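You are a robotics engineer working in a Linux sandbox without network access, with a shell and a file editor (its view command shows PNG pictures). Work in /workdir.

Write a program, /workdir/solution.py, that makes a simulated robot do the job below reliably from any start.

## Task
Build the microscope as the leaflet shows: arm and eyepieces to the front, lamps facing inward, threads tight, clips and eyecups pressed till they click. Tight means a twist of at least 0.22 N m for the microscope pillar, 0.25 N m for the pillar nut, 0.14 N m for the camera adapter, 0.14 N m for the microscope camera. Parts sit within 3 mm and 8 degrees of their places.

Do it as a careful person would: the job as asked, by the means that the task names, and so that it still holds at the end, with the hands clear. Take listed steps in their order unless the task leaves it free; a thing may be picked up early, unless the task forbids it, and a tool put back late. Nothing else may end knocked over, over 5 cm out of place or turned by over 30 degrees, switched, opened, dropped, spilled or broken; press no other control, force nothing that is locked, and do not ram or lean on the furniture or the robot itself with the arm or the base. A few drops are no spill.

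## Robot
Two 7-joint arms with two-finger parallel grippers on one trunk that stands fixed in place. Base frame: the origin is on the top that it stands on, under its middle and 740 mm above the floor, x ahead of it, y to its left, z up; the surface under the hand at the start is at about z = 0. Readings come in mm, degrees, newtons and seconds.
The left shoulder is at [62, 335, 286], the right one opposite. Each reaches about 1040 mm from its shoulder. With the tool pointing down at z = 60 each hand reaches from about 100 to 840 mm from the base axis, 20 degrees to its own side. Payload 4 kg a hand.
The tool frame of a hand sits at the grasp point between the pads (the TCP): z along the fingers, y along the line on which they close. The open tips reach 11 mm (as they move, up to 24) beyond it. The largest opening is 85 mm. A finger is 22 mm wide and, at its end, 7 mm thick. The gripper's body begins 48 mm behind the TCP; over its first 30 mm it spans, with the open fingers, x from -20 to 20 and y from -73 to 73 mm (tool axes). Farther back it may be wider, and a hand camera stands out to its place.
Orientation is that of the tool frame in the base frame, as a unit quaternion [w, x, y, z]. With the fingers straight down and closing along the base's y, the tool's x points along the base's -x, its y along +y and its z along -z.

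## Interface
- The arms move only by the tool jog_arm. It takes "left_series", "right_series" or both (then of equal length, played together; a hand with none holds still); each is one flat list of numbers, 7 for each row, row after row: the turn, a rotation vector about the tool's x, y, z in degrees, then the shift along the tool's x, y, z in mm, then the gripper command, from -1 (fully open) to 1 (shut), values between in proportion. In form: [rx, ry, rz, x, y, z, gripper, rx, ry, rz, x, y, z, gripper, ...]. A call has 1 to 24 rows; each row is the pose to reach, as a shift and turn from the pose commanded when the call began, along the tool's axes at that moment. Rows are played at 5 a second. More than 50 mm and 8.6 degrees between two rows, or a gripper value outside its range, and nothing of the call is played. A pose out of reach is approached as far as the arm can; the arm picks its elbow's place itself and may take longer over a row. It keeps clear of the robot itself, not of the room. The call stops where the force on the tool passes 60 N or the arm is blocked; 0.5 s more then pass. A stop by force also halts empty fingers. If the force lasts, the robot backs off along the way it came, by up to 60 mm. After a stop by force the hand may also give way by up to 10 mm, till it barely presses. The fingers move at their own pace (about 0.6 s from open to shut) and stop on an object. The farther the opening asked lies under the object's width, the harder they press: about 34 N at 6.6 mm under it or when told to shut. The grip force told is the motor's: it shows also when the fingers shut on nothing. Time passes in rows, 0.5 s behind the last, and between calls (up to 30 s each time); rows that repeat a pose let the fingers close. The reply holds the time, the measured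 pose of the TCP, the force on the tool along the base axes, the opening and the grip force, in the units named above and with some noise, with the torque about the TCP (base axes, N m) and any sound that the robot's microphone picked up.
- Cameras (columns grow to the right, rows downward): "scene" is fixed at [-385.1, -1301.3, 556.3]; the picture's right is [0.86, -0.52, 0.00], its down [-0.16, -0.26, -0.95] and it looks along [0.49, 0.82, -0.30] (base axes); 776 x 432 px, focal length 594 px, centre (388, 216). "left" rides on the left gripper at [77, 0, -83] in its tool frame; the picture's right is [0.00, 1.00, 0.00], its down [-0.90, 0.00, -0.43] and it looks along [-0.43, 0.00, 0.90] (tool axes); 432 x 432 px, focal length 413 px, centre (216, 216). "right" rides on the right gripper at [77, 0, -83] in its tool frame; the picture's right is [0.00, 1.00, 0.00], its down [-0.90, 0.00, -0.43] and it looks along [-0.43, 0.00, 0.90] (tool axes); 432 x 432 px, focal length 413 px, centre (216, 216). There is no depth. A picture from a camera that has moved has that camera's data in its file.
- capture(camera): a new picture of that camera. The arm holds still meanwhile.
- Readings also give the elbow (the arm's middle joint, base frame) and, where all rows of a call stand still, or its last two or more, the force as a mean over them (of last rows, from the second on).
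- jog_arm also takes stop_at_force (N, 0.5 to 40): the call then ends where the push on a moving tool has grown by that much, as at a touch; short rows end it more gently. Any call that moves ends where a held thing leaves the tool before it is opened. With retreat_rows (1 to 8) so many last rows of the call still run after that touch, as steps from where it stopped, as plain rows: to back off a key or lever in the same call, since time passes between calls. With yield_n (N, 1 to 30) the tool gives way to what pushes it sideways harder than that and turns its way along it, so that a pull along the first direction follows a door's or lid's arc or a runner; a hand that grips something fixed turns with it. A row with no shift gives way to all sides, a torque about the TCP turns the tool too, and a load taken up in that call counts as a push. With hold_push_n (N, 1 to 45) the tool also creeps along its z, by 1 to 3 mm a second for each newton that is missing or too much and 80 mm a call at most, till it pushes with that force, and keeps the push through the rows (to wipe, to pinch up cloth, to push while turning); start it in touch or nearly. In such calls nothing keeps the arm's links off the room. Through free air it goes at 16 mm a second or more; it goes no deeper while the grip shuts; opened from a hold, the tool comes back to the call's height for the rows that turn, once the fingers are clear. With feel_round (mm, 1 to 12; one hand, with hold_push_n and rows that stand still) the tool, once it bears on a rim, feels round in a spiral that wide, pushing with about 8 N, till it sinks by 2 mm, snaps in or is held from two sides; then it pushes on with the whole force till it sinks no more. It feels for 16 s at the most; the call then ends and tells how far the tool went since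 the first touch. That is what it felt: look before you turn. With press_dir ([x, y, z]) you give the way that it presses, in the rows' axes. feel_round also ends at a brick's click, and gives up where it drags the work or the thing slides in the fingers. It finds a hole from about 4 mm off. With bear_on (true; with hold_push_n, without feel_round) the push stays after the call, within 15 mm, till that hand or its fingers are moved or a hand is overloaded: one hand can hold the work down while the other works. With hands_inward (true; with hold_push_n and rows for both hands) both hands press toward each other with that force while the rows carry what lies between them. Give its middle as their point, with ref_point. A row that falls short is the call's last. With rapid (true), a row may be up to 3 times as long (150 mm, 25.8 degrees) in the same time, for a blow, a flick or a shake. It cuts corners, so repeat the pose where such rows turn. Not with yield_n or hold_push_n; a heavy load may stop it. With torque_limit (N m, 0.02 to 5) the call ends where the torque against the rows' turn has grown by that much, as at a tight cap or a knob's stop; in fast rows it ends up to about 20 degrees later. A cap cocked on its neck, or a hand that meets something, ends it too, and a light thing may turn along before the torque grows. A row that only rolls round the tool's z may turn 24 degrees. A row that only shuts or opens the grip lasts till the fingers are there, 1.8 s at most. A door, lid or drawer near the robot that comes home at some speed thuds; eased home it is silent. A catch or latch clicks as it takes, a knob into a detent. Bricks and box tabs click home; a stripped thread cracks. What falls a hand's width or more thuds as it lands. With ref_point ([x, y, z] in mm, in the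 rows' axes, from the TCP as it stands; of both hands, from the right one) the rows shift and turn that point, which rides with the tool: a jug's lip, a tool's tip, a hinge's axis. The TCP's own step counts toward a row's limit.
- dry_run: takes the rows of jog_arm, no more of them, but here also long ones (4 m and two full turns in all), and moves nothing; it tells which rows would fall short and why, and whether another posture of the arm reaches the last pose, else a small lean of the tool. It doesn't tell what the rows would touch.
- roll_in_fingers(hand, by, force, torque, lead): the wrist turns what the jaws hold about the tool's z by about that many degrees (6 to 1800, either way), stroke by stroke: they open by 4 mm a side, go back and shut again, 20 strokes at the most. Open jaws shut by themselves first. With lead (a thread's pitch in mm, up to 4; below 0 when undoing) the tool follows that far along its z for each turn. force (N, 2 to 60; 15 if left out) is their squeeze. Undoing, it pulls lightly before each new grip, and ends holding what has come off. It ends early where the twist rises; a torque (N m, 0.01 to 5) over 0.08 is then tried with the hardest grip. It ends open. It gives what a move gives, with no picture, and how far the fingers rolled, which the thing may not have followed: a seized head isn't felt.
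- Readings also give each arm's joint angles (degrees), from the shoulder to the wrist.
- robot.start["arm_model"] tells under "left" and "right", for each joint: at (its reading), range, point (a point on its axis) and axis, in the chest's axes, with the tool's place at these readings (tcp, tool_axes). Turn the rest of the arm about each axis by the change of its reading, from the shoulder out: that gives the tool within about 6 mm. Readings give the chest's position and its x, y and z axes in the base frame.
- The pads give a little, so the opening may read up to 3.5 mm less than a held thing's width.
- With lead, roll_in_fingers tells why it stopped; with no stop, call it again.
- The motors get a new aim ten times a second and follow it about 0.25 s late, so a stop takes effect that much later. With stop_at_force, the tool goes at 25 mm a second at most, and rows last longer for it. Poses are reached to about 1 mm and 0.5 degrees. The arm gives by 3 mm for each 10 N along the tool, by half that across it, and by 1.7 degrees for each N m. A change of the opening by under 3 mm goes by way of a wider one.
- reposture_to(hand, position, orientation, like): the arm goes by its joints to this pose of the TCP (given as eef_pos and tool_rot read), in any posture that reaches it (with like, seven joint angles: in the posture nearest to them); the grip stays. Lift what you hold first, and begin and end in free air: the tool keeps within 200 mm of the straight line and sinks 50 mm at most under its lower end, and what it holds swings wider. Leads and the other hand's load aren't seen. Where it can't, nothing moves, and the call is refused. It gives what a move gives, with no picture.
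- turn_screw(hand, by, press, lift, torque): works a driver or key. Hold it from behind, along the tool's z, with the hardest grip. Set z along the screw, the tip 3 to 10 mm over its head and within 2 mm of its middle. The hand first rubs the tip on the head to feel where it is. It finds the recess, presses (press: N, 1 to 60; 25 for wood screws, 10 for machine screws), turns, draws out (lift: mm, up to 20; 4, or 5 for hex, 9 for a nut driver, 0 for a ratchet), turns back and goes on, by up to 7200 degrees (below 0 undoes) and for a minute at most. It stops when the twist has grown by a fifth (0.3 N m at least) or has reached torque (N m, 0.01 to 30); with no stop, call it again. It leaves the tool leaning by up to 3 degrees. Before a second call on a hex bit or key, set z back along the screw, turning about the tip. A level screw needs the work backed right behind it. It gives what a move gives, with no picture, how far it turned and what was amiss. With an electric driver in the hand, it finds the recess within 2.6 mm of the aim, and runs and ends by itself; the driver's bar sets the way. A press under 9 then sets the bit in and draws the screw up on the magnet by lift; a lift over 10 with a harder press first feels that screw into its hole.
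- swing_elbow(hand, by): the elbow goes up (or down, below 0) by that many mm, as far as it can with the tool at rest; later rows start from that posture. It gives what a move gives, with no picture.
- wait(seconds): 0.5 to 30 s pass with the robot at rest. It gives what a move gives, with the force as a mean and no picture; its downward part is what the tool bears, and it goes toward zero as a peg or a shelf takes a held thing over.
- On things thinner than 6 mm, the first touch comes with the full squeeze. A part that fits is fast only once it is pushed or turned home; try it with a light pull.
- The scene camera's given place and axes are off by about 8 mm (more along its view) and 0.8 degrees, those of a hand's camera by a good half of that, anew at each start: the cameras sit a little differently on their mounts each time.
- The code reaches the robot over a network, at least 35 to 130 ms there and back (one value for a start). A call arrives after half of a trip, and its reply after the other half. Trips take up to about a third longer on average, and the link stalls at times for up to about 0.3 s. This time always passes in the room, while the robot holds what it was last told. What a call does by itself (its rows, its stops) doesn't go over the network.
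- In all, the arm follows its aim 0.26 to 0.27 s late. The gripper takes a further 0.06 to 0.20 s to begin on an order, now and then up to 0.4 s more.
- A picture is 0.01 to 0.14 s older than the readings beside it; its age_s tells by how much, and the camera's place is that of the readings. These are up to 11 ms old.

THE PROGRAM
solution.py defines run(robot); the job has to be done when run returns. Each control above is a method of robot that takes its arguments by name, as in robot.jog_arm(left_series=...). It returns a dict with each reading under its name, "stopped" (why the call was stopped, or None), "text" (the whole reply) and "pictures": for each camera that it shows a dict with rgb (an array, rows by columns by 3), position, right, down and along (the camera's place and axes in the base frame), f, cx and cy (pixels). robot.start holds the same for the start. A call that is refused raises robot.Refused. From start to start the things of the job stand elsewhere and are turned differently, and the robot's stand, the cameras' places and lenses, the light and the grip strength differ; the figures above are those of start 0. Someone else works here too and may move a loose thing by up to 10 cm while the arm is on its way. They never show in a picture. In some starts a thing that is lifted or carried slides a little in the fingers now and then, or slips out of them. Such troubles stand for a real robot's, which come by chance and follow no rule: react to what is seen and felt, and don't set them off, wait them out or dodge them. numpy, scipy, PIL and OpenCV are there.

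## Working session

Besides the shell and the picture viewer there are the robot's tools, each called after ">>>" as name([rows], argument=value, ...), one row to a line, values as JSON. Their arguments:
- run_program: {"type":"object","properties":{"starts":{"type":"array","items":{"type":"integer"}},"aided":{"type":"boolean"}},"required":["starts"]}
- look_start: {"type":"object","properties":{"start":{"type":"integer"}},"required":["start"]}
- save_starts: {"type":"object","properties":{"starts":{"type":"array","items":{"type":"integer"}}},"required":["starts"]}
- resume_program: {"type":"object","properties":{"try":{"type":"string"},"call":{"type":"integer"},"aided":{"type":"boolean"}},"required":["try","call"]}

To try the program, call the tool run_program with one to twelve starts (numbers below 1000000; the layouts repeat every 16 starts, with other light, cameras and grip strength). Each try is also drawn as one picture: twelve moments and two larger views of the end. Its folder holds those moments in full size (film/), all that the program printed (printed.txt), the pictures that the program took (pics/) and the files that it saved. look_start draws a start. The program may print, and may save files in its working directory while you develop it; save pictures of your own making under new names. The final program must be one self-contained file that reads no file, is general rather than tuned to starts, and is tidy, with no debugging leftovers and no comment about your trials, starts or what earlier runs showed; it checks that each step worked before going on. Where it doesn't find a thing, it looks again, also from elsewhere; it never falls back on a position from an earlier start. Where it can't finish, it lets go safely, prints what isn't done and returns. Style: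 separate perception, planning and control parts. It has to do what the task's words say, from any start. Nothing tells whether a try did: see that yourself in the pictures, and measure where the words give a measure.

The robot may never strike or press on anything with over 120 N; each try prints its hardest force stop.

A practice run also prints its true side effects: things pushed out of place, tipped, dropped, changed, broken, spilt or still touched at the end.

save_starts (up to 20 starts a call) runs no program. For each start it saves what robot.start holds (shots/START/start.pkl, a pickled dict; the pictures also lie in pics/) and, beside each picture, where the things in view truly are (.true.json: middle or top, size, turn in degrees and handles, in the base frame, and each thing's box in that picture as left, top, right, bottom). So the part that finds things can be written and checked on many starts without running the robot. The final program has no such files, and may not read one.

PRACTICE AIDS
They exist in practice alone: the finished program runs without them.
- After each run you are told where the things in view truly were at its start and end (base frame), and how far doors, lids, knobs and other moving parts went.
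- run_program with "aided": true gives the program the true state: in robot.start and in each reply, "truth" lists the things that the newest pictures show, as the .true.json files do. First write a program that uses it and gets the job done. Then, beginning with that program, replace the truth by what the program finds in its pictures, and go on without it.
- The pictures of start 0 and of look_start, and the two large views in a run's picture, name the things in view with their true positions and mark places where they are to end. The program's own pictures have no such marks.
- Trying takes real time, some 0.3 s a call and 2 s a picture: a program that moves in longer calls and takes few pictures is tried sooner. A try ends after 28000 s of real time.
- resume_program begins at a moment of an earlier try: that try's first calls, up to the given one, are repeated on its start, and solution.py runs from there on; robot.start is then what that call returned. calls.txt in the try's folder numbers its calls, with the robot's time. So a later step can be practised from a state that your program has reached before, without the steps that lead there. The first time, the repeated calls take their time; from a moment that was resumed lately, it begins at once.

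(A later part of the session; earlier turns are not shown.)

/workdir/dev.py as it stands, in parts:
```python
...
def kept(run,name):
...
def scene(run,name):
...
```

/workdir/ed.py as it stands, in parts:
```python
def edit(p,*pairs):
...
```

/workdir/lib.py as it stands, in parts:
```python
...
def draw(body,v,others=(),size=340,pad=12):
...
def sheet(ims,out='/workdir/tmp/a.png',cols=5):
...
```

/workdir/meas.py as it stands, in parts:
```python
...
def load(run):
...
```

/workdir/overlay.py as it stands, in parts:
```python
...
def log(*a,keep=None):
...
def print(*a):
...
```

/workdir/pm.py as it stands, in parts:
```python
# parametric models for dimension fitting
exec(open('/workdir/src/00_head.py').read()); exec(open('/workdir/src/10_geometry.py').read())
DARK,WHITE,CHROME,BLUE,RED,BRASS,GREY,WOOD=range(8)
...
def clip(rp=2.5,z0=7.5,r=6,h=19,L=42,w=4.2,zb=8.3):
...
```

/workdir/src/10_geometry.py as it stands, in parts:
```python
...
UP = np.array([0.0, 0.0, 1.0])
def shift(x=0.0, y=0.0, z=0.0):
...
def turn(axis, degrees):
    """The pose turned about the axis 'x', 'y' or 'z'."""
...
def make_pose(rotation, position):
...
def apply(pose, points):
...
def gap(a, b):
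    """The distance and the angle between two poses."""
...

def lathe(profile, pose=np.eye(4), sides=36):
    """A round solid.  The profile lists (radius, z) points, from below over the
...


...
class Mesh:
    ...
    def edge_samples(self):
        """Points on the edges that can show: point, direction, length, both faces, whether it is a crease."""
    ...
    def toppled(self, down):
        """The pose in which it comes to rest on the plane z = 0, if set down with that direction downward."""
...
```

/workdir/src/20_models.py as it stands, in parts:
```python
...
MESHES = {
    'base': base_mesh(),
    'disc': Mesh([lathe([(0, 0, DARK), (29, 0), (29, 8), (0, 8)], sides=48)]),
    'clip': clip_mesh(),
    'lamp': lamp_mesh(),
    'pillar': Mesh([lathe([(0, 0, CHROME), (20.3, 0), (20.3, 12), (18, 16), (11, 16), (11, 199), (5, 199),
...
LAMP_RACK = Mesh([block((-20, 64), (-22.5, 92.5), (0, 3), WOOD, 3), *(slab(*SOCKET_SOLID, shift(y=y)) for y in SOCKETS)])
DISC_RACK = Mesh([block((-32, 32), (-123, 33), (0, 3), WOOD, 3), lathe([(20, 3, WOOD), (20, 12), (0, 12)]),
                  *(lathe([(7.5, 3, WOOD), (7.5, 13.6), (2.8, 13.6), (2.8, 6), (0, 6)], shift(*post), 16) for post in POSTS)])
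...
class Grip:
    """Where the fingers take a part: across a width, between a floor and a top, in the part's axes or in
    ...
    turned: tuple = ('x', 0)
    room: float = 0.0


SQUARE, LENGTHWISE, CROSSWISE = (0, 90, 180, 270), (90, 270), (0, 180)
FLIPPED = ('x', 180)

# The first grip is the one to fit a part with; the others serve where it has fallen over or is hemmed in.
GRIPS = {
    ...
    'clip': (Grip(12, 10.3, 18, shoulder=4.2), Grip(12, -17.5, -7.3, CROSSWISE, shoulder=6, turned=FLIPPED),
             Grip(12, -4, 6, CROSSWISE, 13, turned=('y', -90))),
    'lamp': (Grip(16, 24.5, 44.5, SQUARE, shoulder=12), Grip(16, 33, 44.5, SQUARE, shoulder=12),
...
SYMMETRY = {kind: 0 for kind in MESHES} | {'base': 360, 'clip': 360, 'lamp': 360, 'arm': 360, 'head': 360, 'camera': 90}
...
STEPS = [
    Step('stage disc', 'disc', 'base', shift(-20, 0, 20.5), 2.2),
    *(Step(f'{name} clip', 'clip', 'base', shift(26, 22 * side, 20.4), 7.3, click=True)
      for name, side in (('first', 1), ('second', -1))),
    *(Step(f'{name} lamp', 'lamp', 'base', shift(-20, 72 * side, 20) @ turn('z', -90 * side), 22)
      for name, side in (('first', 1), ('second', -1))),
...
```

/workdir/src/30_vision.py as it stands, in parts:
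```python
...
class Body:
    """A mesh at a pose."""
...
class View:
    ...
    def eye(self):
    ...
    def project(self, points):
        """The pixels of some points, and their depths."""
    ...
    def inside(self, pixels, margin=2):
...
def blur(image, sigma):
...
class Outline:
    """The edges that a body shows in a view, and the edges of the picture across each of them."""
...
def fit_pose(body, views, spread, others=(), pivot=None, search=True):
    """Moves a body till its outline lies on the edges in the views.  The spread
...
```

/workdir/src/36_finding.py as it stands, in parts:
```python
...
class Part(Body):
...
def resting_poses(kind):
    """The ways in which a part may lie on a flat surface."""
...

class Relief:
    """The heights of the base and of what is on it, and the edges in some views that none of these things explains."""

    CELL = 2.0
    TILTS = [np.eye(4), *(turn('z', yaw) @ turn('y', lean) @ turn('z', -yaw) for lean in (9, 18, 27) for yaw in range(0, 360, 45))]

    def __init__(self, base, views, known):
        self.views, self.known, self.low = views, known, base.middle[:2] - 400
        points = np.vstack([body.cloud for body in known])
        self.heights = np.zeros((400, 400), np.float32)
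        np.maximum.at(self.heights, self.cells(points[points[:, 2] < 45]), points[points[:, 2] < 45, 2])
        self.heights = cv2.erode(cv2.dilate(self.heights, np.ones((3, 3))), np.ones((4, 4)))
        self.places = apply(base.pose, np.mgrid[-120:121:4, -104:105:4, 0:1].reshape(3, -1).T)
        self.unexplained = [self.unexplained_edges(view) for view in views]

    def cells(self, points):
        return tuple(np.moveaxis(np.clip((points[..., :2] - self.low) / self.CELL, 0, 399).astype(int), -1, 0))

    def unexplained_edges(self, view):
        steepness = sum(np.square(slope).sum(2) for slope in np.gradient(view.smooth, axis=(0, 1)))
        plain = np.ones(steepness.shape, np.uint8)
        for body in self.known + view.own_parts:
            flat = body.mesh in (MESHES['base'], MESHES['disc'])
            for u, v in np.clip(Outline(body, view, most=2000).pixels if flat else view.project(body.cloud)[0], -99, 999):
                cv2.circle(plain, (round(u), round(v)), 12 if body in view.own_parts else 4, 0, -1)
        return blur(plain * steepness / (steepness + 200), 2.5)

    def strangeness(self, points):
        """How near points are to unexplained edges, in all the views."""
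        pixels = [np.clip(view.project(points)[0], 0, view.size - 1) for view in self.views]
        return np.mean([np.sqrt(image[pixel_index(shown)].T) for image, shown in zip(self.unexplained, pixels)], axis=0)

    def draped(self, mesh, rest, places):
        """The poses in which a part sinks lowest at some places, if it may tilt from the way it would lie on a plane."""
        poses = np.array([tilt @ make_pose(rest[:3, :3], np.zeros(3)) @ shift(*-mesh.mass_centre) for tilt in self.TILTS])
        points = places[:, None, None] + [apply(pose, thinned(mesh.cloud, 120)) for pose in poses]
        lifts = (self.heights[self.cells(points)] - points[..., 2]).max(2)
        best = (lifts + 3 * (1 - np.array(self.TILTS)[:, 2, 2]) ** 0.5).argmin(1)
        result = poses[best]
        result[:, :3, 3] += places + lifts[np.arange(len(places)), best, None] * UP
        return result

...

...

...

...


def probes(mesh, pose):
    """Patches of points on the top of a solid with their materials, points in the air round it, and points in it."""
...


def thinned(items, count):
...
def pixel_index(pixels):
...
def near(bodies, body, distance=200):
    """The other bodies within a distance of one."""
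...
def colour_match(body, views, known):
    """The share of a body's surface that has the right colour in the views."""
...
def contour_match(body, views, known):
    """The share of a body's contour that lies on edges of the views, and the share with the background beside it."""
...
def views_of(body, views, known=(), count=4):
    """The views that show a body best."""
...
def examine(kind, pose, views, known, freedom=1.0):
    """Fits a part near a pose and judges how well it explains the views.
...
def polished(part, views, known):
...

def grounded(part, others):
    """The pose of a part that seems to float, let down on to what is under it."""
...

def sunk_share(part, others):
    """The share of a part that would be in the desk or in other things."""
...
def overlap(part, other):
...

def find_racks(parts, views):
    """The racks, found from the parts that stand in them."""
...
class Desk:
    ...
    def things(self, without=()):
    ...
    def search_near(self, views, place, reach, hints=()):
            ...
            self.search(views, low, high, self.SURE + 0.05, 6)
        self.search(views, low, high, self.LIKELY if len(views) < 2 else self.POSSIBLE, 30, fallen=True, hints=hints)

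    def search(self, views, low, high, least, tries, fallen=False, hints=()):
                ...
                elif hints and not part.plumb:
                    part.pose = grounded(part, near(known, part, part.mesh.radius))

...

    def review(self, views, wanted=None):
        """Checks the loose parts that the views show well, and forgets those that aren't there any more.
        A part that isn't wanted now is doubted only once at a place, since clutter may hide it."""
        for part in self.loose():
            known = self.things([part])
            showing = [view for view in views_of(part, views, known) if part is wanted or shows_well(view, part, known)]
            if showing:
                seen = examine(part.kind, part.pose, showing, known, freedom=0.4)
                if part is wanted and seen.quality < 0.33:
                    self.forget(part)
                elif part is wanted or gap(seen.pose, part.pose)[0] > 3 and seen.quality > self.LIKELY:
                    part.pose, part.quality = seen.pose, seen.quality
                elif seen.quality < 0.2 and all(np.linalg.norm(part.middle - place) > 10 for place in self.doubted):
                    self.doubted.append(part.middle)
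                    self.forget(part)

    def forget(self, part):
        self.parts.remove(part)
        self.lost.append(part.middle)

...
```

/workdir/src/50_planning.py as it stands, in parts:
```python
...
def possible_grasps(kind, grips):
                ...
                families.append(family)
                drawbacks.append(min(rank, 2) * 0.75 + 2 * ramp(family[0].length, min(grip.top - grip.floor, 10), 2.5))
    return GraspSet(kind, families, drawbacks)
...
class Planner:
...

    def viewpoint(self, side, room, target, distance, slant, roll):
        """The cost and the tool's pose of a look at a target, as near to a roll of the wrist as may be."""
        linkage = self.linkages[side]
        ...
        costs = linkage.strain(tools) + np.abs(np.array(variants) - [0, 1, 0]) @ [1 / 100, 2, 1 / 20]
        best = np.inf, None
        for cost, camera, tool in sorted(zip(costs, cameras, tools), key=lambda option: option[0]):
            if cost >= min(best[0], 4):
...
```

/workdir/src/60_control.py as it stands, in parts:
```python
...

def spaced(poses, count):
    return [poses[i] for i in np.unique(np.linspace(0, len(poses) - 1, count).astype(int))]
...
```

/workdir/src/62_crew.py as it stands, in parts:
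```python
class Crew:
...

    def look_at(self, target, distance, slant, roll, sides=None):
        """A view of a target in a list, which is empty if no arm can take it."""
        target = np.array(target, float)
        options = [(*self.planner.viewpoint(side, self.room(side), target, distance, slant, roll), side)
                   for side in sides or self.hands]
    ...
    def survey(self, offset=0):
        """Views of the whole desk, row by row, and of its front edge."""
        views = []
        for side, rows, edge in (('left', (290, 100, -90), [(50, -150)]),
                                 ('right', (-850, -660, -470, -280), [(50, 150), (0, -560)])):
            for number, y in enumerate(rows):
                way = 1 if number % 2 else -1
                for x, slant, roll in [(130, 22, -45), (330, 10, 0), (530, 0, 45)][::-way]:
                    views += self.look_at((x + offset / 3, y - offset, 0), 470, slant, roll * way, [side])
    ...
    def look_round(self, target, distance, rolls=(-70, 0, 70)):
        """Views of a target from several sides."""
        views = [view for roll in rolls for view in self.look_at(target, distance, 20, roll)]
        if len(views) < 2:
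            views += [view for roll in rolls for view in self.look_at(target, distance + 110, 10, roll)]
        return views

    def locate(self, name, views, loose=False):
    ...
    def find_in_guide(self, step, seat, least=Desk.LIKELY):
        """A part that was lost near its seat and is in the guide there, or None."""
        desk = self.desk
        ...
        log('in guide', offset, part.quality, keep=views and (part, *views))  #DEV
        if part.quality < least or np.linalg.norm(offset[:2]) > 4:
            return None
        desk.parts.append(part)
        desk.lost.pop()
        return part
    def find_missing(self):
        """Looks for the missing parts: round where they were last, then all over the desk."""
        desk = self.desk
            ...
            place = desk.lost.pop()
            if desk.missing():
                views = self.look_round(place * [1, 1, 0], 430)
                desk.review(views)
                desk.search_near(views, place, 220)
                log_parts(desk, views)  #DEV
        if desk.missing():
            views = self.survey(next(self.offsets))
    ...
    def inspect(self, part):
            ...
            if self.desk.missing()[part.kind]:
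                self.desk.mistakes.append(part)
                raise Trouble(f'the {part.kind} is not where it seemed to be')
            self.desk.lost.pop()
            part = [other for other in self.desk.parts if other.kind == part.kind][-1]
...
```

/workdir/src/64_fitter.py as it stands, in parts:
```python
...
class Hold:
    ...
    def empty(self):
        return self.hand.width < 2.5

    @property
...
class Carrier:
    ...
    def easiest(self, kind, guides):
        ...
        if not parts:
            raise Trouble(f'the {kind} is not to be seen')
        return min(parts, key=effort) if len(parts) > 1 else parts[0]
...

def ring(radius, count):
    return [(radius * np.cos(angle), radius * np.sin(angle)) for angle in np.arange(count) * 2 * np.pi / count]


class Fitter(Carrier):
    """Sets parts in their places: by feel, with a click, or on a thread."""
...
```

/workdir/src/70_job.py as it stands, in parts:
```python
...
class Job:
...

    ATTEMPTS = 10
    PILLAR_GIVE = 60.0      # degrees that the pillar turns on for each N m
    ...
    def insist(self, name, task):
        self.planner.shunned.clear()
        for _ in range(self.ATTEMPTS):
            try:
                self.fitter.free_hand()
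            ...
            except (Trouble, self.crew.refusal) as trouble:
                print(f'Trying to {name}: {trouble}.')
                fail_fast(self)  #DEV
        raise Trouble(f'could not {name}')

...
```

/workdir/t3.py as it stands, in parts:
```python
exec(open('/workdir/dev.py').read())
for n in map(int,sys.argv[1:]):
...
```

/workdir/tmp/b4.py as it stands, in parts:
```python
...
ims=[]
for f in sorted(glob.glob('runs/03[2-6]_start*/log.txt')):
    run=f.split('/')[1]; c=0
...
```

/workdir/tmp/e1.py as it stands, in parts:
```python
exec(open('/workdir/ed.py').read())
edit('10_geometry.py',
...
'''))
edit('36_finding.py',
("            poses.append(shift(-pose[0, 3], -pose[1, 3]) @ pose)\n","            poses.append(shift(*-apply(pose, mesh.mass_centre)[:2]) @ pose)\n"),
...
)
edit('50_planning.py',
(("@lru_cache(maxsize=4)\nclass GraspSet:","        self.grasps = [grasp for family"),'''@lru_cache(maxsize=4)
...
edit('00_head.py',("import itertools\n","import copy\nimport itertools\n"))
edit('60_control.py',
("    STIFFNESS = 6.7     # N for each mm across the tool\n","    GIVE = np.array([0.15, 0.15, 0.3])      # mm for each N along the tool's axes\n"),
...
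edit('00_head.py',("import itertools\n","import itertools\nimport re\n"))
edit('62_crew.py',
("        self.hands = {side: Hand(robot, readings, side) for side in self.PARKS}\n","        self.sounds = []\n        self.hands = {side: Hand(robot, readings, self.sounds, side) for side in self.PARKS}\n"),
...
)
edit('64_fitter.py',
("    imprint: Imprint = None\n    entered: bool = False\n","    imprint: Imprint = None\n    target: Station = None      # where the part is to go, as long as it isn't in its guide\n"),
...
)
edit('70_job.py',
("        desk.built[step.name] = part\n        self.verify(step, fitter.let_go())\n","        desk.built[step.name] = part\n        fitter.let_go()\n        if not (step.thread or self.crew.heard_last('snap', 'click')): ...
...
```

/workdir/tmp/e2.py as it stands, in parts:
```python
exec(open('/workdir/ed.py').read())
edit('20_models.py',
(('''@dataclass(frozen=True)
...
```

View /workdir/tmp/a.png

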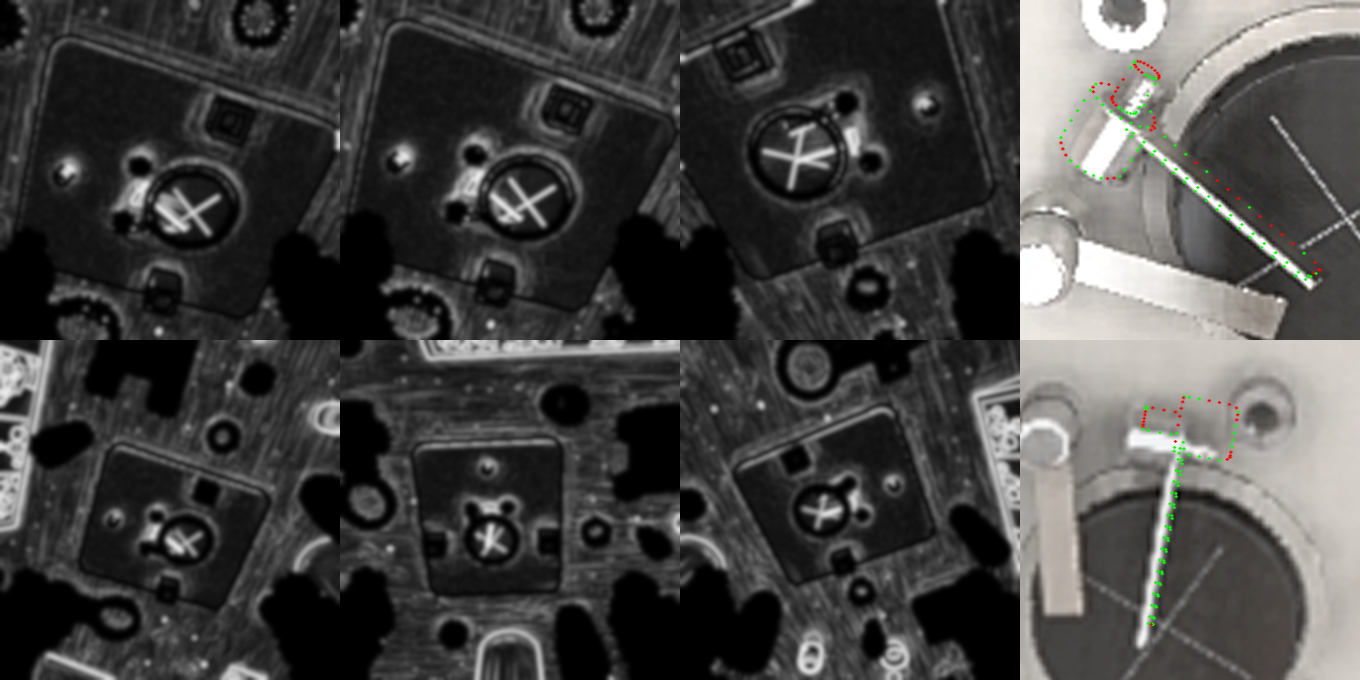

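```bash
cd /workdir && python3 - <<'E'
exec(open('/workdir/ed.py').read())
s=open('src/36_finding.py').read()
a,b=s.index('class Relief:'),s.index('def probes(')
s=s[:a]+s[b:]
open('src/36_finding.py','w').write(s)
edit('36_finding.py',
('''def find_racks(parts, views):''','''class Relief:
    """The heights of the things round a place, up to a ceiling, and the edges in some views that none of them
    explains.  It serves to find a part that has fallen on to things of its own colour."""

    CELL, SIZE = 2.0, 400
    TILTS = np.array([turn('z', yaw) @ turn('y', lean) @ turn('z', -yaw)
                      for lean in (0, 9, 18, 27) for yaw in range(0, 360 if lean else 1, 45)])

    def __init__(self, views, known, centre, reach, ceiling):
        self.views, self.known, self.low = views, known, centre[:2] - self.CELL * self.SIZE / 2
        points = np.vstack([body.cloud for body in known])
        points = points[points[:, 2] < ceiling]
        heights = np.zeros((self.SIZE, self.SIZE), np.float32)
        np.maximum.at(heights, self.cells(points), points[:, 2])
        self.heights = cv2.erode(cv2.dilate(heights, np.ones((3, 3))), np.ones((4, 4)))
        places = centre[:2] + np.mgrid[-reach:reach:4, -reach:reach:4].reshape(2, -1).T
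        places = np.c_[places, self.heights[self.cells(places)]]
        self.places = places[places[:, 2] > 15]
        self.unexplained = [self.unexplained_edges(view) for view in views]

    def cells(self, points):
        return tuple(np.moveaxis(np.clip((points[..., :2] - self.low) / self.CELL, 0, self.SIZE - 1).astype(int), -1, 0))

    def unexplained_edges(self, view):
        steepness = sum(np.square(slope).sum(2) for slope in np.gradient(view.smooth, axis=(0, 1)))
        plain = np.ones(steepness.shape, np.uint8)
        for body in self.known + view.own_parts:
            flat = body.mesh in (MESHES[kind] for kind in ('base', 'disc', 'arm', 'zoom', 'head'))
            pixels = Outline(body, view, most=2000).pixels if flat else view.project(body.cloud)[0]
            for u, v in pixels[view.inside(pixels, -12)]:
                cv2.circle(plain, (round(u), round(v)), 12 if body in view.own_parts else 4, 0, -1)
        return np.sqrt(blur(plain * steepness / (steepness + 200), 2.5))

    def strangeness(self, points):
        """How near points are to unexplained edges, in all the views."""
        pixels = [np.clip(view.project(points)[0], 0, view.size - 1) for view in self.views]
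        return np.mean([image[pixel_index(shown)].T for image, shown in zip(self.unexplained, pixels)], axis=0)

    def draped(self, mesh, rest, places):
        """The poses in which a part sinks lowest at some places, if it may tilt from the way it lies on a plane."""
        poses = self.TILTS @ make_pose(rest[:3, :3], np.zeros(3)) @ shift(*-mesh.mass_centre)
        points = places[:, None, None] + [apply(pose, thinned(mesh.cloud, 120)) for pose in poses]
        lifts = (self.heights[self.cells(points)] - points[..., 2]).max(2)
        best = (lifts + 3 * np.sqrt(1 - self.TILTS[:, 2, 2])).argmin(1)
        return [shift(*place + lift[index] * UP) @ poses[index] for place, lift, index in zip(places, lifts, best)]

    def guesses(self, kind, count):
        """The poses of a fallen part that best account for the unexplained edges."""
        mesh, poses = MESHES[kind], []
        marks = thinned(mesh.edge_samples[0], 60)
        for rest, yaw in itertools.product(resting_poses(kind), range(0, 360, 10)):
            if not yaw or SYMMETRY[kind] or rest[2, 2] ** 2 < 0.999:
                points = self.places[:, None] + apply(turn('z', yaw) @ rest, marks[:20])
                rough = np.maximum(self.strangeness(points), self.strangeness(points + 10 * UP)).mean(1)
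                poses += self.draped(mesh, turn('z', yaw) @ rest, self.places[np.argsort(-rough)[:40]])
        scores = self.strangeness(np.array([apply(pose, marks) for pose in poses])).mean(1)
        return [poses[index] for index in np.argsort(-scores)[:count]]

    def merit(self, part):
        """How well a part explains the views, and edges in them that nothing else does."""
        points = np.vstack([part.middle, *(Outline(part, view, self.known).points for view in self.views)])
        return part.quality * self.strangeness(points).mean()

    def find(self, kind):
        """A part of a kind that lies here, or None."""
        parts = sorted((examine(kind, pose, self.views, self.known) for pose in self.guesses(kind, 40)), key=self.merit)
        best = max((polished(part, self.views, self.known) for part in parts[-5:]), key=self.merit)
        log('relief', kind, best.middle, best.lean, best.quality, self.merit(best), keep=(best, *self.views))  #DEV
        return best if self.merit(best) > 0.21 and best.quality > Desk.POSSIBLE else None


def find_racks(parts, views):'''),
(('def grounded(part, others):','def sunk_share'),'''def grounded(part, views, known):
    """The pose of a part as it can rest: flat on the desk if nothing is near it, or else let down on what is under it."""
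    points = part.cloud
    below = np.vstack([[[0, 0, -99]], *(other.cloud for other in near(known, part, part.mesh.radius))])
    if cKDTree(below).query(points)[0].min() > 6:
        rest = part.mesh.toppled(-part.pose[2, :3])
        tilt = Rotation.align_vectors([UP], [part.pose[:3, :3] @ rest[2, :3]])[0].as_matrix()
        flat = Body(part.mesh, make_pose(tilt @ part.pose[:3, :3], rest[:3, 3]))
        flat = examine(part.kind, shift(*(part.middle - flat.middle)[:2]) @ flat.pose, views, known, freedom=0.15)
        if flat.quality > 0.8 * part.quality:
            return flat.pose
    columns = cKDTree(below[:, :2]).query_ball_point(points[:, :2], 2.5)
    gaps = [z - below[column, 2][below[column, 2] < z + 3].max(initial=0) for z, column in zip(points[:, 2], columns)]
    return shift(z=-np.clip(min(gaps), 0, 5)) @ part.pose


'''),
("part.pose = grounded(part, near(known, part, part.mesh.radius))","part.pose = grounded(part, views, known)"),
('''        self.search(views, low, high, self.LIKELY if len(views) < 2 else self.POSSIBLE, 30, fallen=True, hints=hints)
''','''        least = self.LIKELY if len(views) < 2 else self.POSSIBLE - 0.1 * any(map(self.shows_poorly, hints))
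        self.search(views, low, high, least, 30, fallen=True, hints=hints)

    def search_on_top(self, views, place, reach, ceiling):
        """Looks for the missing parts on what is built round a place, up to a height."""
        relief = Relief(views, self.things(), place, reach, ceiling)
        for kind in self.missing() if len(views) > 1 else ():
            part = relief.find(kind)
            if part and not any(overlap(part, other) for other in self.loose() + self.mistakes):
                self.parts.append(part)
'''),
(('    def review(self, views, wanted=None):','    def forget'),'''    def review(self, views, wanted=None):
        """Checks the loose parts that the views show well, and forgets those that aren't there any more."""
        for part in self.loose():
            known = self.things([part])
            showing = [view for view in views_of(part, views, known) if part is wanted or shows_well(view, part, known)]
            if showing:
                seen = examine(part.kind, part.pose, showing, known, freedom=0.4)
                strict, lenient = (0.33, 0.2) if part is wanted else (0.2, 0.0)
                if seen.quality < (lenient if self.shows_poorly(part) else strict):
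                    self.doubted.append(part.middle)
                    self.forget(part)
                elif part is wanted or gap(seen.pose, part.pose)[0] > 3 and seen.quality > self.LIKELY:
                    part.pose, part.quality = seen.pose, seen.quality

    def shows_poorly(self, part):
        """Whether a part was doubted before at the place where it has now been found again."""
        return any(np.linalg.norm(part.middle - place) < 10 for place in self.doubted)

'''))
edit('62_crew.py',
('''        if part.quality < least or np.linalg.norm(offset[:2]) > 4:
            return None
''','''        if part.quality < least or np.linalg.norm(offset[:2]) > 4:
            desk.search_on_top(views, seat[:3, 3], 70, np.inf)
            return None
'''),
('''"""A part that was lost near its seat and is in the guide there, or None."""''','''"""A part that was lost near its seat and is in the guide there, or None.  One that lies beside it is noted."""'''),
('''round where they were last, then all over the desk."""''','''round where they were last, then on the base, then all over the desk."""'''),
('''        if desk.missing():
            views = self.survey(next(self.offsets))
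''','''        if desk.missing():
            stage = apply(desk.built['base'].pose, 25 * UP)
            desk.search_on_top(self.look_round(stage, 250), stage, 140, 45)
        if desk.missing():
            views = self.survey(next(self.offsets))
'''),
('''                self.desk.mistakes.append(part)
''','''                self.desk.mistakes.append(part)
                self.desk.doubted.append(part.middle)
'''))
edit('60_control.py',
('''def spaced(poses''','''class NotFound(Trouble):
    """A search of the whole desk hasn't shown a part."""


def spaced(poses'''))
edit('64_fitter.py',
("raise Trouble(f'the {kind} is not to be seen')","raise NotFound(f'the {kind} is not to be seen')"),
("""        return self.hand.width < 2.5
""","""        return self.hand.width < 2.5 and not self.grasp.grip.thin
"""))
edit('70_job.py',
('''        for _ in range(self.ATTEMPTS):
            try:''','''        patience = self.ATTEMPTS
        while patience > 0:
            try:'''),
('''                print(f'Trying to {name}: {trouble}.')
''','''                print(f'Trying to {name}: {trouble}.')
                patience -= 3 if isinstance(trouble, NotFound) else 1
'''),
("ATTEMPTS = 10","ATTEMPTS = 12"))
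edit('20_models.py',
('''    room: float = 0.0
''','''    room: float = 0.0

    @property
    def thin(self):
        """Whether the fingers' opening doesn't tell if the part is between them."""
        return self.width < 4
'''),
("Grip(12, -4, 6, CROSSWISE, 13, turned=('y', -90))),","Grip(12, -4, 6, CROSSWISE, 13, turned=('y', -90)),\n             *(Grip(0.8, floor, 42, LENGTHWISE, 8.9, turned=('y', -90), room=4.1) for floor in (10, 20, 30))),"))
edit('50_planning.py',
("drawbacks.append(min(rank, 2) * 0.75 + 2 * ramp(family[0].length, min(grip.top - grip.floor, 10), 2.5))",
 "shortness = ramp(family[0].length, min(grip.top - grip.floor, 10), 2.5)\n                drawbacks.append(min(rank, 2) * 0.75 + 2 * shortness + 8 * grip.thin)"))
E
grep -n "^def log" dev.py lib.py; echo 'def log(*a,**k): print(*a)' >> dev.py
cat > tmp/d1.py <<'E'
exec(open('/workdir/dev.py').read())
import re
# in-guide scenes: false positives of the relief search
for f in sorted(glob.glob('runs/03[2-6]_start*/log.txt')):
    run=f.split('/')[1]; c=0
    for l in open(f):
        m=re.search(r'in guide .* ([\d.]+) (k\d+_\d+)',l)
        if m and c<1:
            c+=1; b,V,B=kept(run,m[2]); kind=next(k for k in MESHES if MESHES[k] is b.mesh); t=time.time()
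            print(run,m[1],len(V),end=' '); Relief(V,list(B.values()),b.pose[:3,3],70,np.inf).find(kind); print('   %.0fs'%(time.time()-t))
E
cat > tmp/b5.py <<'E'
exec(open('/workdir/dev.py').read())
import re
ims=[]
for f in sorted(glob.glob('runs/03[2-6]_start*/log.txt')):
    run=f.split('/')[1]; c=0
    for l in open(f):
        m=re.match(r' *(\d+) +\d+ parts; missing \[\] racks \d cpu \d+ (clip) (-?\d+),(-?\d+),\S+ L(\d+) q\S+$',l.strip())
        if m and int(m[5])>5 and c<2:
            c+=1
            V,P,R=scene(run,'s%04d'%int(m[1]))
            if len(V)>4: continue
            p=[q for q in P if q.kind==m[2]][-1]; D=Desk([np.array([62,335,286]),np.array([62,-335,286])]); D.parts=[o for o in P if o is not p]; D.racks=R; D.built['base']=next(o for o in P if o.kind=='base')
            D.search_near(V,p.middle,40+p.mesh.radius,[p]); a=D.parts[-1]
            print(run,m[1],p.kind,'old %.2f L%.0f | new %s %.2f L%.0f z%.1f'%(p.quality,p.lean,a.kind,a.quality,a.lean,a.pose[2,3]),'gap',np.round(gap(a.pose,p.pose),1),flush=True)
            ims+=[draw(a,V[1],size=260)]
sheet(ims,cols=5)
E
(OMP_NUM_THREADS=1 python3 tmp/d1.py > tmp/o1.txt 2>&1 &); OMP_NUM_THREADS=1 python3 tmp/b5.py; cat tmp/o1.txt
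```

```text
032_start55 260 clip old 0.54 L96 | new clip 0.51 L104 z9.7 gap [3.4 8.8]
032_start55 272 clip old 0.58 L90 | new clip 0.62 L90 z6.0 gap [0.7 0.7]
032_start60 404 clip old 0.51 L13 | new lamp 0.48 L91 z9.6 gap [299.7 161. ]
035_start69 245 clip old 0.76 L16 | new clip 0.77 L16 z3.1 gap [0.1 0.4]
035_start71 259 clip old 0.67 L90 | new clip 0.68 L90 z6.0 gap [0.5 1. ]
035_start71 295 clip old 0.68 L89 | new clip 0.68 L90 z6.0 gap [0.6 3.5]
035_start72 249 clip old 0.70 L90 | new clip 0.70 L91 z8.9 gap [0.9 1. ]
035_start72 302 clip old 0.81 L11 | new clip 0.81 L12 z0.3 gap [0.3 1.6]
036_start76 291 clip old 0.58 L88 | new clip 0.60 L88 z5.7 gap [0.1 0.6]
036_start76 343 clip old 0.60 L90 | new clip 0.62 L90 z6.1 gap [0.1 0.2]
036_start77 292 clip old 0.67 L103 | new clip 0.69 L90 z6.0 gap [ 4.1 13.9]
036_start77 305 clip old 0.63 L103 | new clip 0.64 L90 z6.0 gap [ 3.6 13.5]
036_start78 292 clip old 0.67 L92 | new clip 0.69 L91 z6.3 gap [0.4 1.8]
032_start51 0.39 3 relief nut [ 397.04 -554.42  205.16] 91.04719833970627 0.19955007243913828 0.04395287997054009
   5s
032_start60 0.79 3 relief clip [321.03 -25.13  30.68] 1.8783107497256661 0.5387011922351642 0.24854128683077592
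   5s
035_start68 0.53 3 relief lamp [ 305.98 -365.99   38.96] 56.10796333877794 0.25569485186257884 0.07977921106233885
   4s
035_start73 0.67 3 relief pillar [  61.65 -190.82   96.41] 153.61198961670456 0.24865786591213032 0.10165576858310504
   5s
036_start74 0.07 3 relief eyepiece [ 300.53 -399.39  350.49] 89.11702472139156 0.24089502009886937 0.03598891450767321
   4s
036_start75 0.42 3 relief disc [320.84  52.21  54.18] 111.38217569552033 0.09663402895515812 0.02321584080075481
   3s
036_start78 0.39 3 relief clip [ 291.86 -315.82   33.94] 91.97728854228983 0.6230659936409811 0.3878739946423132
   5s
```

View /workdir/tmp/a.png

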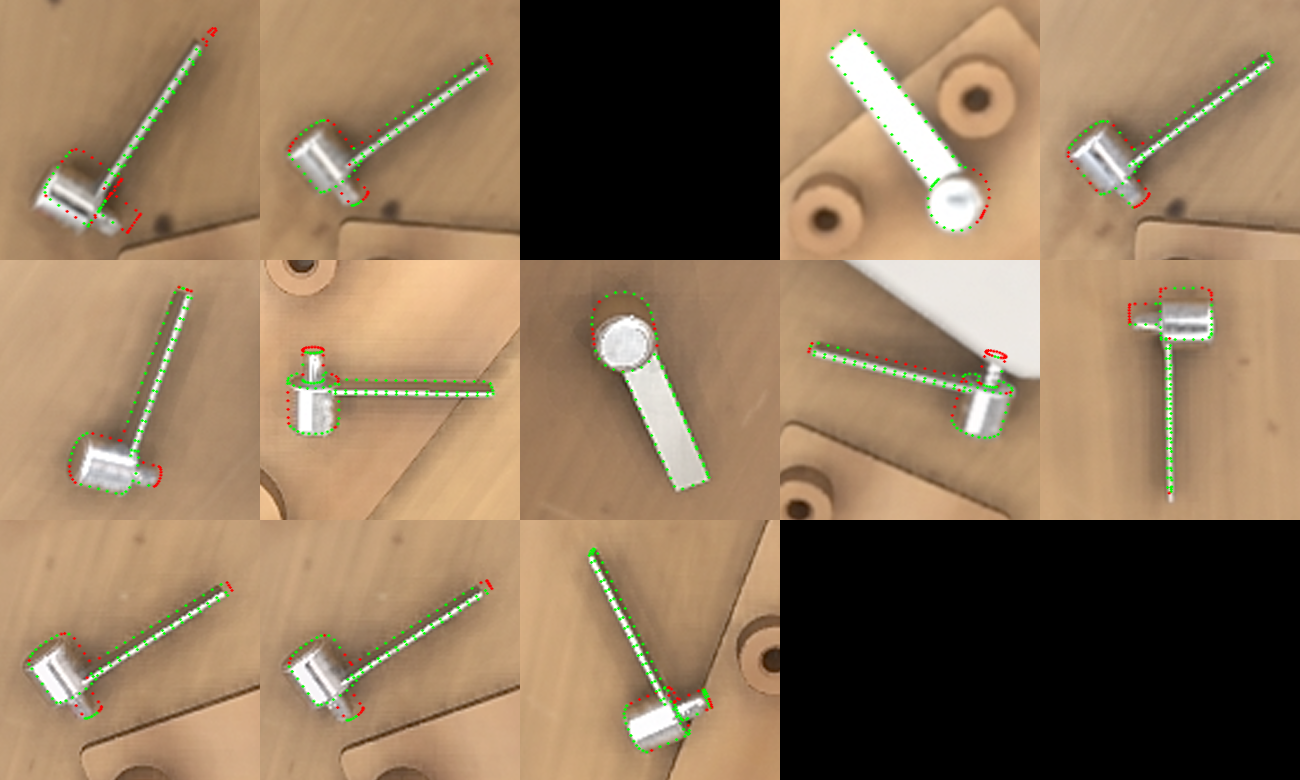

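```bash
cd /workdir && cat > tmp/d1.py <<'E'
exec(open('/workdir/dev.py').read())
V,P,R=scene('032_start55','s0260'); V2,P2,R2=scene('032_start55','s0272')
p=[q for q in P2 if q.kind=='clip'][-1]; K=[o for o in P2+R2 if o is not p]
print([(v.camera,v.eye.round()) for v in V+V2])
f=fit_pose(p,V,[.7,.7,.1,.1,.1,1],K,search=False); a=Part(p.mesh,f.pose,'clip'); print(f.support,contour_match(a,V,K),colour_match(a,V,K),gap(f.pose,p.pose))
b=examine('clip',p.pose,V,K,.15); print(b.quality,gap(b.pose,p.pose))
sheet([draw(a,v) for v in V]+[draw(p,v) for v in V2],cols=3)
E
OMP_NUM_THREADS=1 python3 tmp/d1.py; grep mount runs/032_start55/log.txt
```

```text
[('left', array([ 187., -292.,  186.])), ('left', array([ 188., -297.,  188.])), ('left', array([ 241., -268.,  210.])), ('left', array([ 163., -248.,  224.])), ('left', array([ 213., -296.,  211.])), ('left', array([ 241., -269.,  210.]))]
0.5807014399908025 [0.61 0.86] 0.8165918878096182 (np.float64(0.3974940099650555), np.float64(0.09577036660263616))
0.5029871905459096 (np.float64(0.3867928072529999), np.float64(0.175198212016753))
  91    133 mount left [ 0.95 -0.48  7.51 -0.22 -0.16 -0.17]
  91    133 mount right [-1.18  3.71  6.24 -0.65  0.16 -0.  ]
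 115    206 mount left [ 1.14 -0.65  7.52 -0.22 -0.16 -0.15]
 115    206 mount right [-0.91  3.69  6.2  -0.66  0.15  0.01]
```

View /workdir/tmp/a.png

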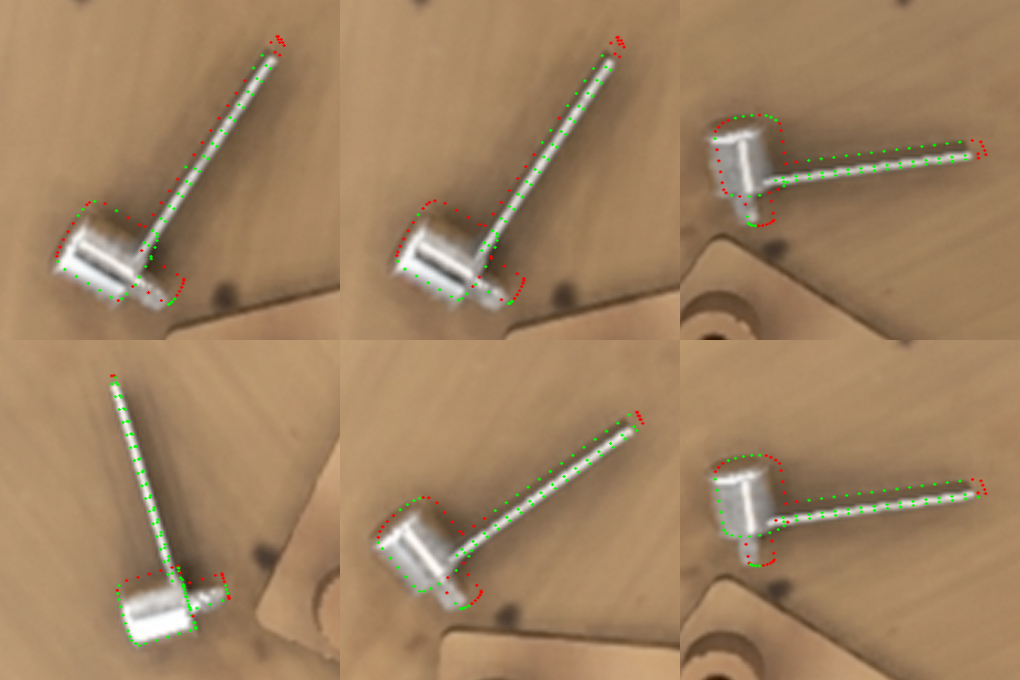

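```bash
cd /workdir && python3 - <<'E'
exec(open('/workdir/ed.py').read())
edit('36_finding.py',
("""        flat = examine(part.kind, shift(*(part.middle - flat.middle)[:2]) @ flat.pose, views, known, freedom=0.15)
        if flat.quality > 0.8 * part.quality:
""","""        starts = [shift(*(part.middle - flat.middle)[:2] + offset) @ flat.pose for offset in [(0, 0), *ring(3, 4)]]
        flat = max((examine(part.kind, pose, views, known, freedom=0.15) for pose in starts), key=lambda part: part.quality)
        if flat.quality > 0.7 * part.quality:
"""))
edit('64_fitter.py',
('''def ring(radius, count):
    return [(radius * np.cos(angle), radius * np.sin(angle)) for angle in np.arange(count) * 2 * np.pi / count]


''',''))
edit('10_geometry.py',
('''def lathe(''','''def ring(radius, count):
    return [(radius * np.cos(angle), radius * np.sin(angle)) for angle in np.arange(count) * 2 * np.pi / count]


def lathe('''))
edit('50_planning.py',
('''distance, slant, roll):
        """The cost and the tool's pose of a look at a target, as near to a roll of the wrist as may be."""''',
'''distance, slant, roll, earlier=()):
        """The cost and the tool's pose of a look at a target, as near to a roll of the wrist as may be,
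        and not from the same place as earlier views."""'''),
('''        best = np.inf, None
        for cost, camera''','''        for view in earlier:
            costs += 1.2 * (np.linalg.norm(cameras[:, :3, 3] - view.eye, axis=1) < 0.2 * distance)
        best = np.inf, None
        for cost, camera'''))
edit('62_crew.py',
("roll, sides=None):","roll, sides=None, earlier=()):"),
("self.room(side), target, distance, slant, roll), side)","self.room(side), target, distance, slant, roll, earlier), side)"),
('''        views = [view for roll in rolls for view in self.look_at(target, distance, 20, roll)]
        if len(views) < 2:
            views += [view for roll in rolls for view in self.look_at(target, distance + 110, 10, roll)]
        return views
''','''        views = []
        for farther, slant in ((0, 20), (110, 10)):
            for roll in rolls if len(views) < 2 else ():
                views += self.look_at(target, distance + farther, slant, roll, earlier=views)
        return views
'''))
E
cat > tmp/t7.py <<'E'
sys_argv=__import__('sys').argv
exec(open('/workdir/t5.py').read().split("if __name__")[0])
def from_state(run,name):
    job,out,desc=setup(int(run.split('start')[1])%16); S=pickle.load(open(f'/workdir/runs/{run}/state/{name}.pkl','rb')); d=job.desk
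    d.parts=[Part(MESHES[k],p,k,q) for k,p,q in S['parts']]; d.built={k:d.parts[i] for k,i in S['built'].items()}
    d.racks=[Body(LAMP_RACK if a else DISC_RACK,p) for a,p in S['racks']]; d.clutter,d.covered=S['clutter'],S['covered']; job.planner.strength=S['strength']
    F=job.fitter; job.insert=lambda step,spin:job.seat_of(step)@spin; F.seat=lambda *a:None; F.let_go=lambda:None
    return job,out
E
cat > tmp/d1.py <<'E'
exec(open('/workdir/tmp/t7.py').read())
job,out=from_state('036_start78','0278'); c=[p for p in job.desk.loose() if p.kind=='clip'][0]; c.pose=pickle.load(open('tmp/clip78.pkl','rb')); t=time.time()
try: job.bring(STEPS[2])
except Trouble as e: print(e)
print(out,time.time()-t)
job,out=from_state('036_start77','0277'); c=[p for p in job.desk.loose() if p.kind=='clip'][0]; V,P,R_=scene('036_start77','s0292'); p=[q for q in P if q.kind=='clip'][-1]
for pose in (p.pose,grounded(p,V,job.desk.things([c]))):
  c.pose=pose; t=time.time(); out.clear()
  try: job.bring(STEPS[2])
  except Trouble as e: print(e)
  print(out,time.time()-t)
E
(OMP_NUM_THREADS=1 python3 tmp/b5.py > tmp/o1.txt 2>&1 &); OMP_NUM_THREADS=1 python3 tmp/d1.py; sleep 30; cat tmp/o1.txt
```

```text
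['clip* R4:90/25.3>', 'clip* R0:35/10.3>', 'clip* R0:15/1.9'] 4.139296054840088
['clip* R3:90/22.0>', 'clip* R0:35/6.5'] 1.9751009941101074
['clip* L0:-90/13.2>', 'clip* R0:45/7.7'] 2.1638998985290527
032_start55 260 clip old 0.54 L96 | new clip 0.51 L90 z6.0 gap [2.1 6.4]
032_start55 272 clip old 0.58 L90 | new clip 0.62 L90 z6.0 gap [0.7 0.7]
032_start60 404 clip old 0.51 L13 | new lamp 0.48 L91 z9.6 gap [299.7 161. ]
035_start69 245 clip old 0.76 L16 | new clip 0.77 L16 z3.1 gap [0.1 0.4]
035_start71 259 clip old 0.67 L90 | new clip 0.68 L90 z6.0 gap [0.5 1. ]
035_start71 295 clip old 0.68 L89 | new clip 0.68 L90 z6.0 gap [0.6 3.5]
035_start72 249 clip old 0.70 L90 | new clip 0.70 L91 z8.9 gap [0.9 1. ]
035_start72 302 clip old 0.81 L11 | new clip 0.81 L12 z0.3 gap [0.2 1.5]
```

```bash
cd /workdir; ls; wc -l src/*; cat mk.py; ls runs | tail -15; nproc; free -g
```

```text
cal.py
crop.py
d2.py
dev.py
devlib.py
dims.py
e1.py
e2.py
ed.py
lib.py
lst.py
meas.py
mk.py
mk.sh
mont.py
overlay.py
pics
pm.py
runs
s1.py
shots
solution.py
src
start0
sv.py
t1.py
t2.py
t3.py
t4.py
t5.py
t6.py
tmp
x0.py
x1.py
x2.py
    19 src/00_head.py
   219 src/10_geometry.py
   262 src/20_models.py
   331 src/30_vision.py
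    92 src/34_calibration.py
   534 src/36_finding.py
   501 src/50_planning.py
   183 src/60_control.py
   303 src/62_crew.py
   472 src/64_fitter.py
   230 src/70_job.py
  3146 total
"""mk.py [final] [resume=path] [stop=text] [fails=n] [extra.py]"""
import sys,glob,re
opt=dict(a.split('=',1) for a in sys.argv[1:] if '=' in a)
src=''.join(open(f).read() for f in sorted(glob.glob('/workdir/src/*.py')))
if 'final' in sys.argv:
    src=''.join(l.replace('#PROD ','') for l in src.splitlines(True) if not l.rstrip().endswith('#DEV'))
else:
    src+=f"\nRESUME={opt.get('resume')!r}; STOP_AT={opt.get('stop')!r}; MAX_FAILS={opt.get('fails',99)}; DROPS={opt.get('drop')!r}\n"+open('/workdir/overlay.py').read()
    src+=''.join(open(a).read() for a in sys.argv[1:] if a.endswith('.py'))
compile(src,'solution.py','exec'); open('/workdir/solution.py','w').write(src); print(len(src.splitlines()),'lines')
035_start69
035_start70
035_start71
035_start72
035_start73
036_start74
036_start75
036_start76
036_start77
036_start78
036_start79
036_start80
036_start81
036_start82
036_start83
2
               total        used        free      shared  buff/cache   available
Mem:               3           0           3           0           0           3
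Swap:              0           0           0
```

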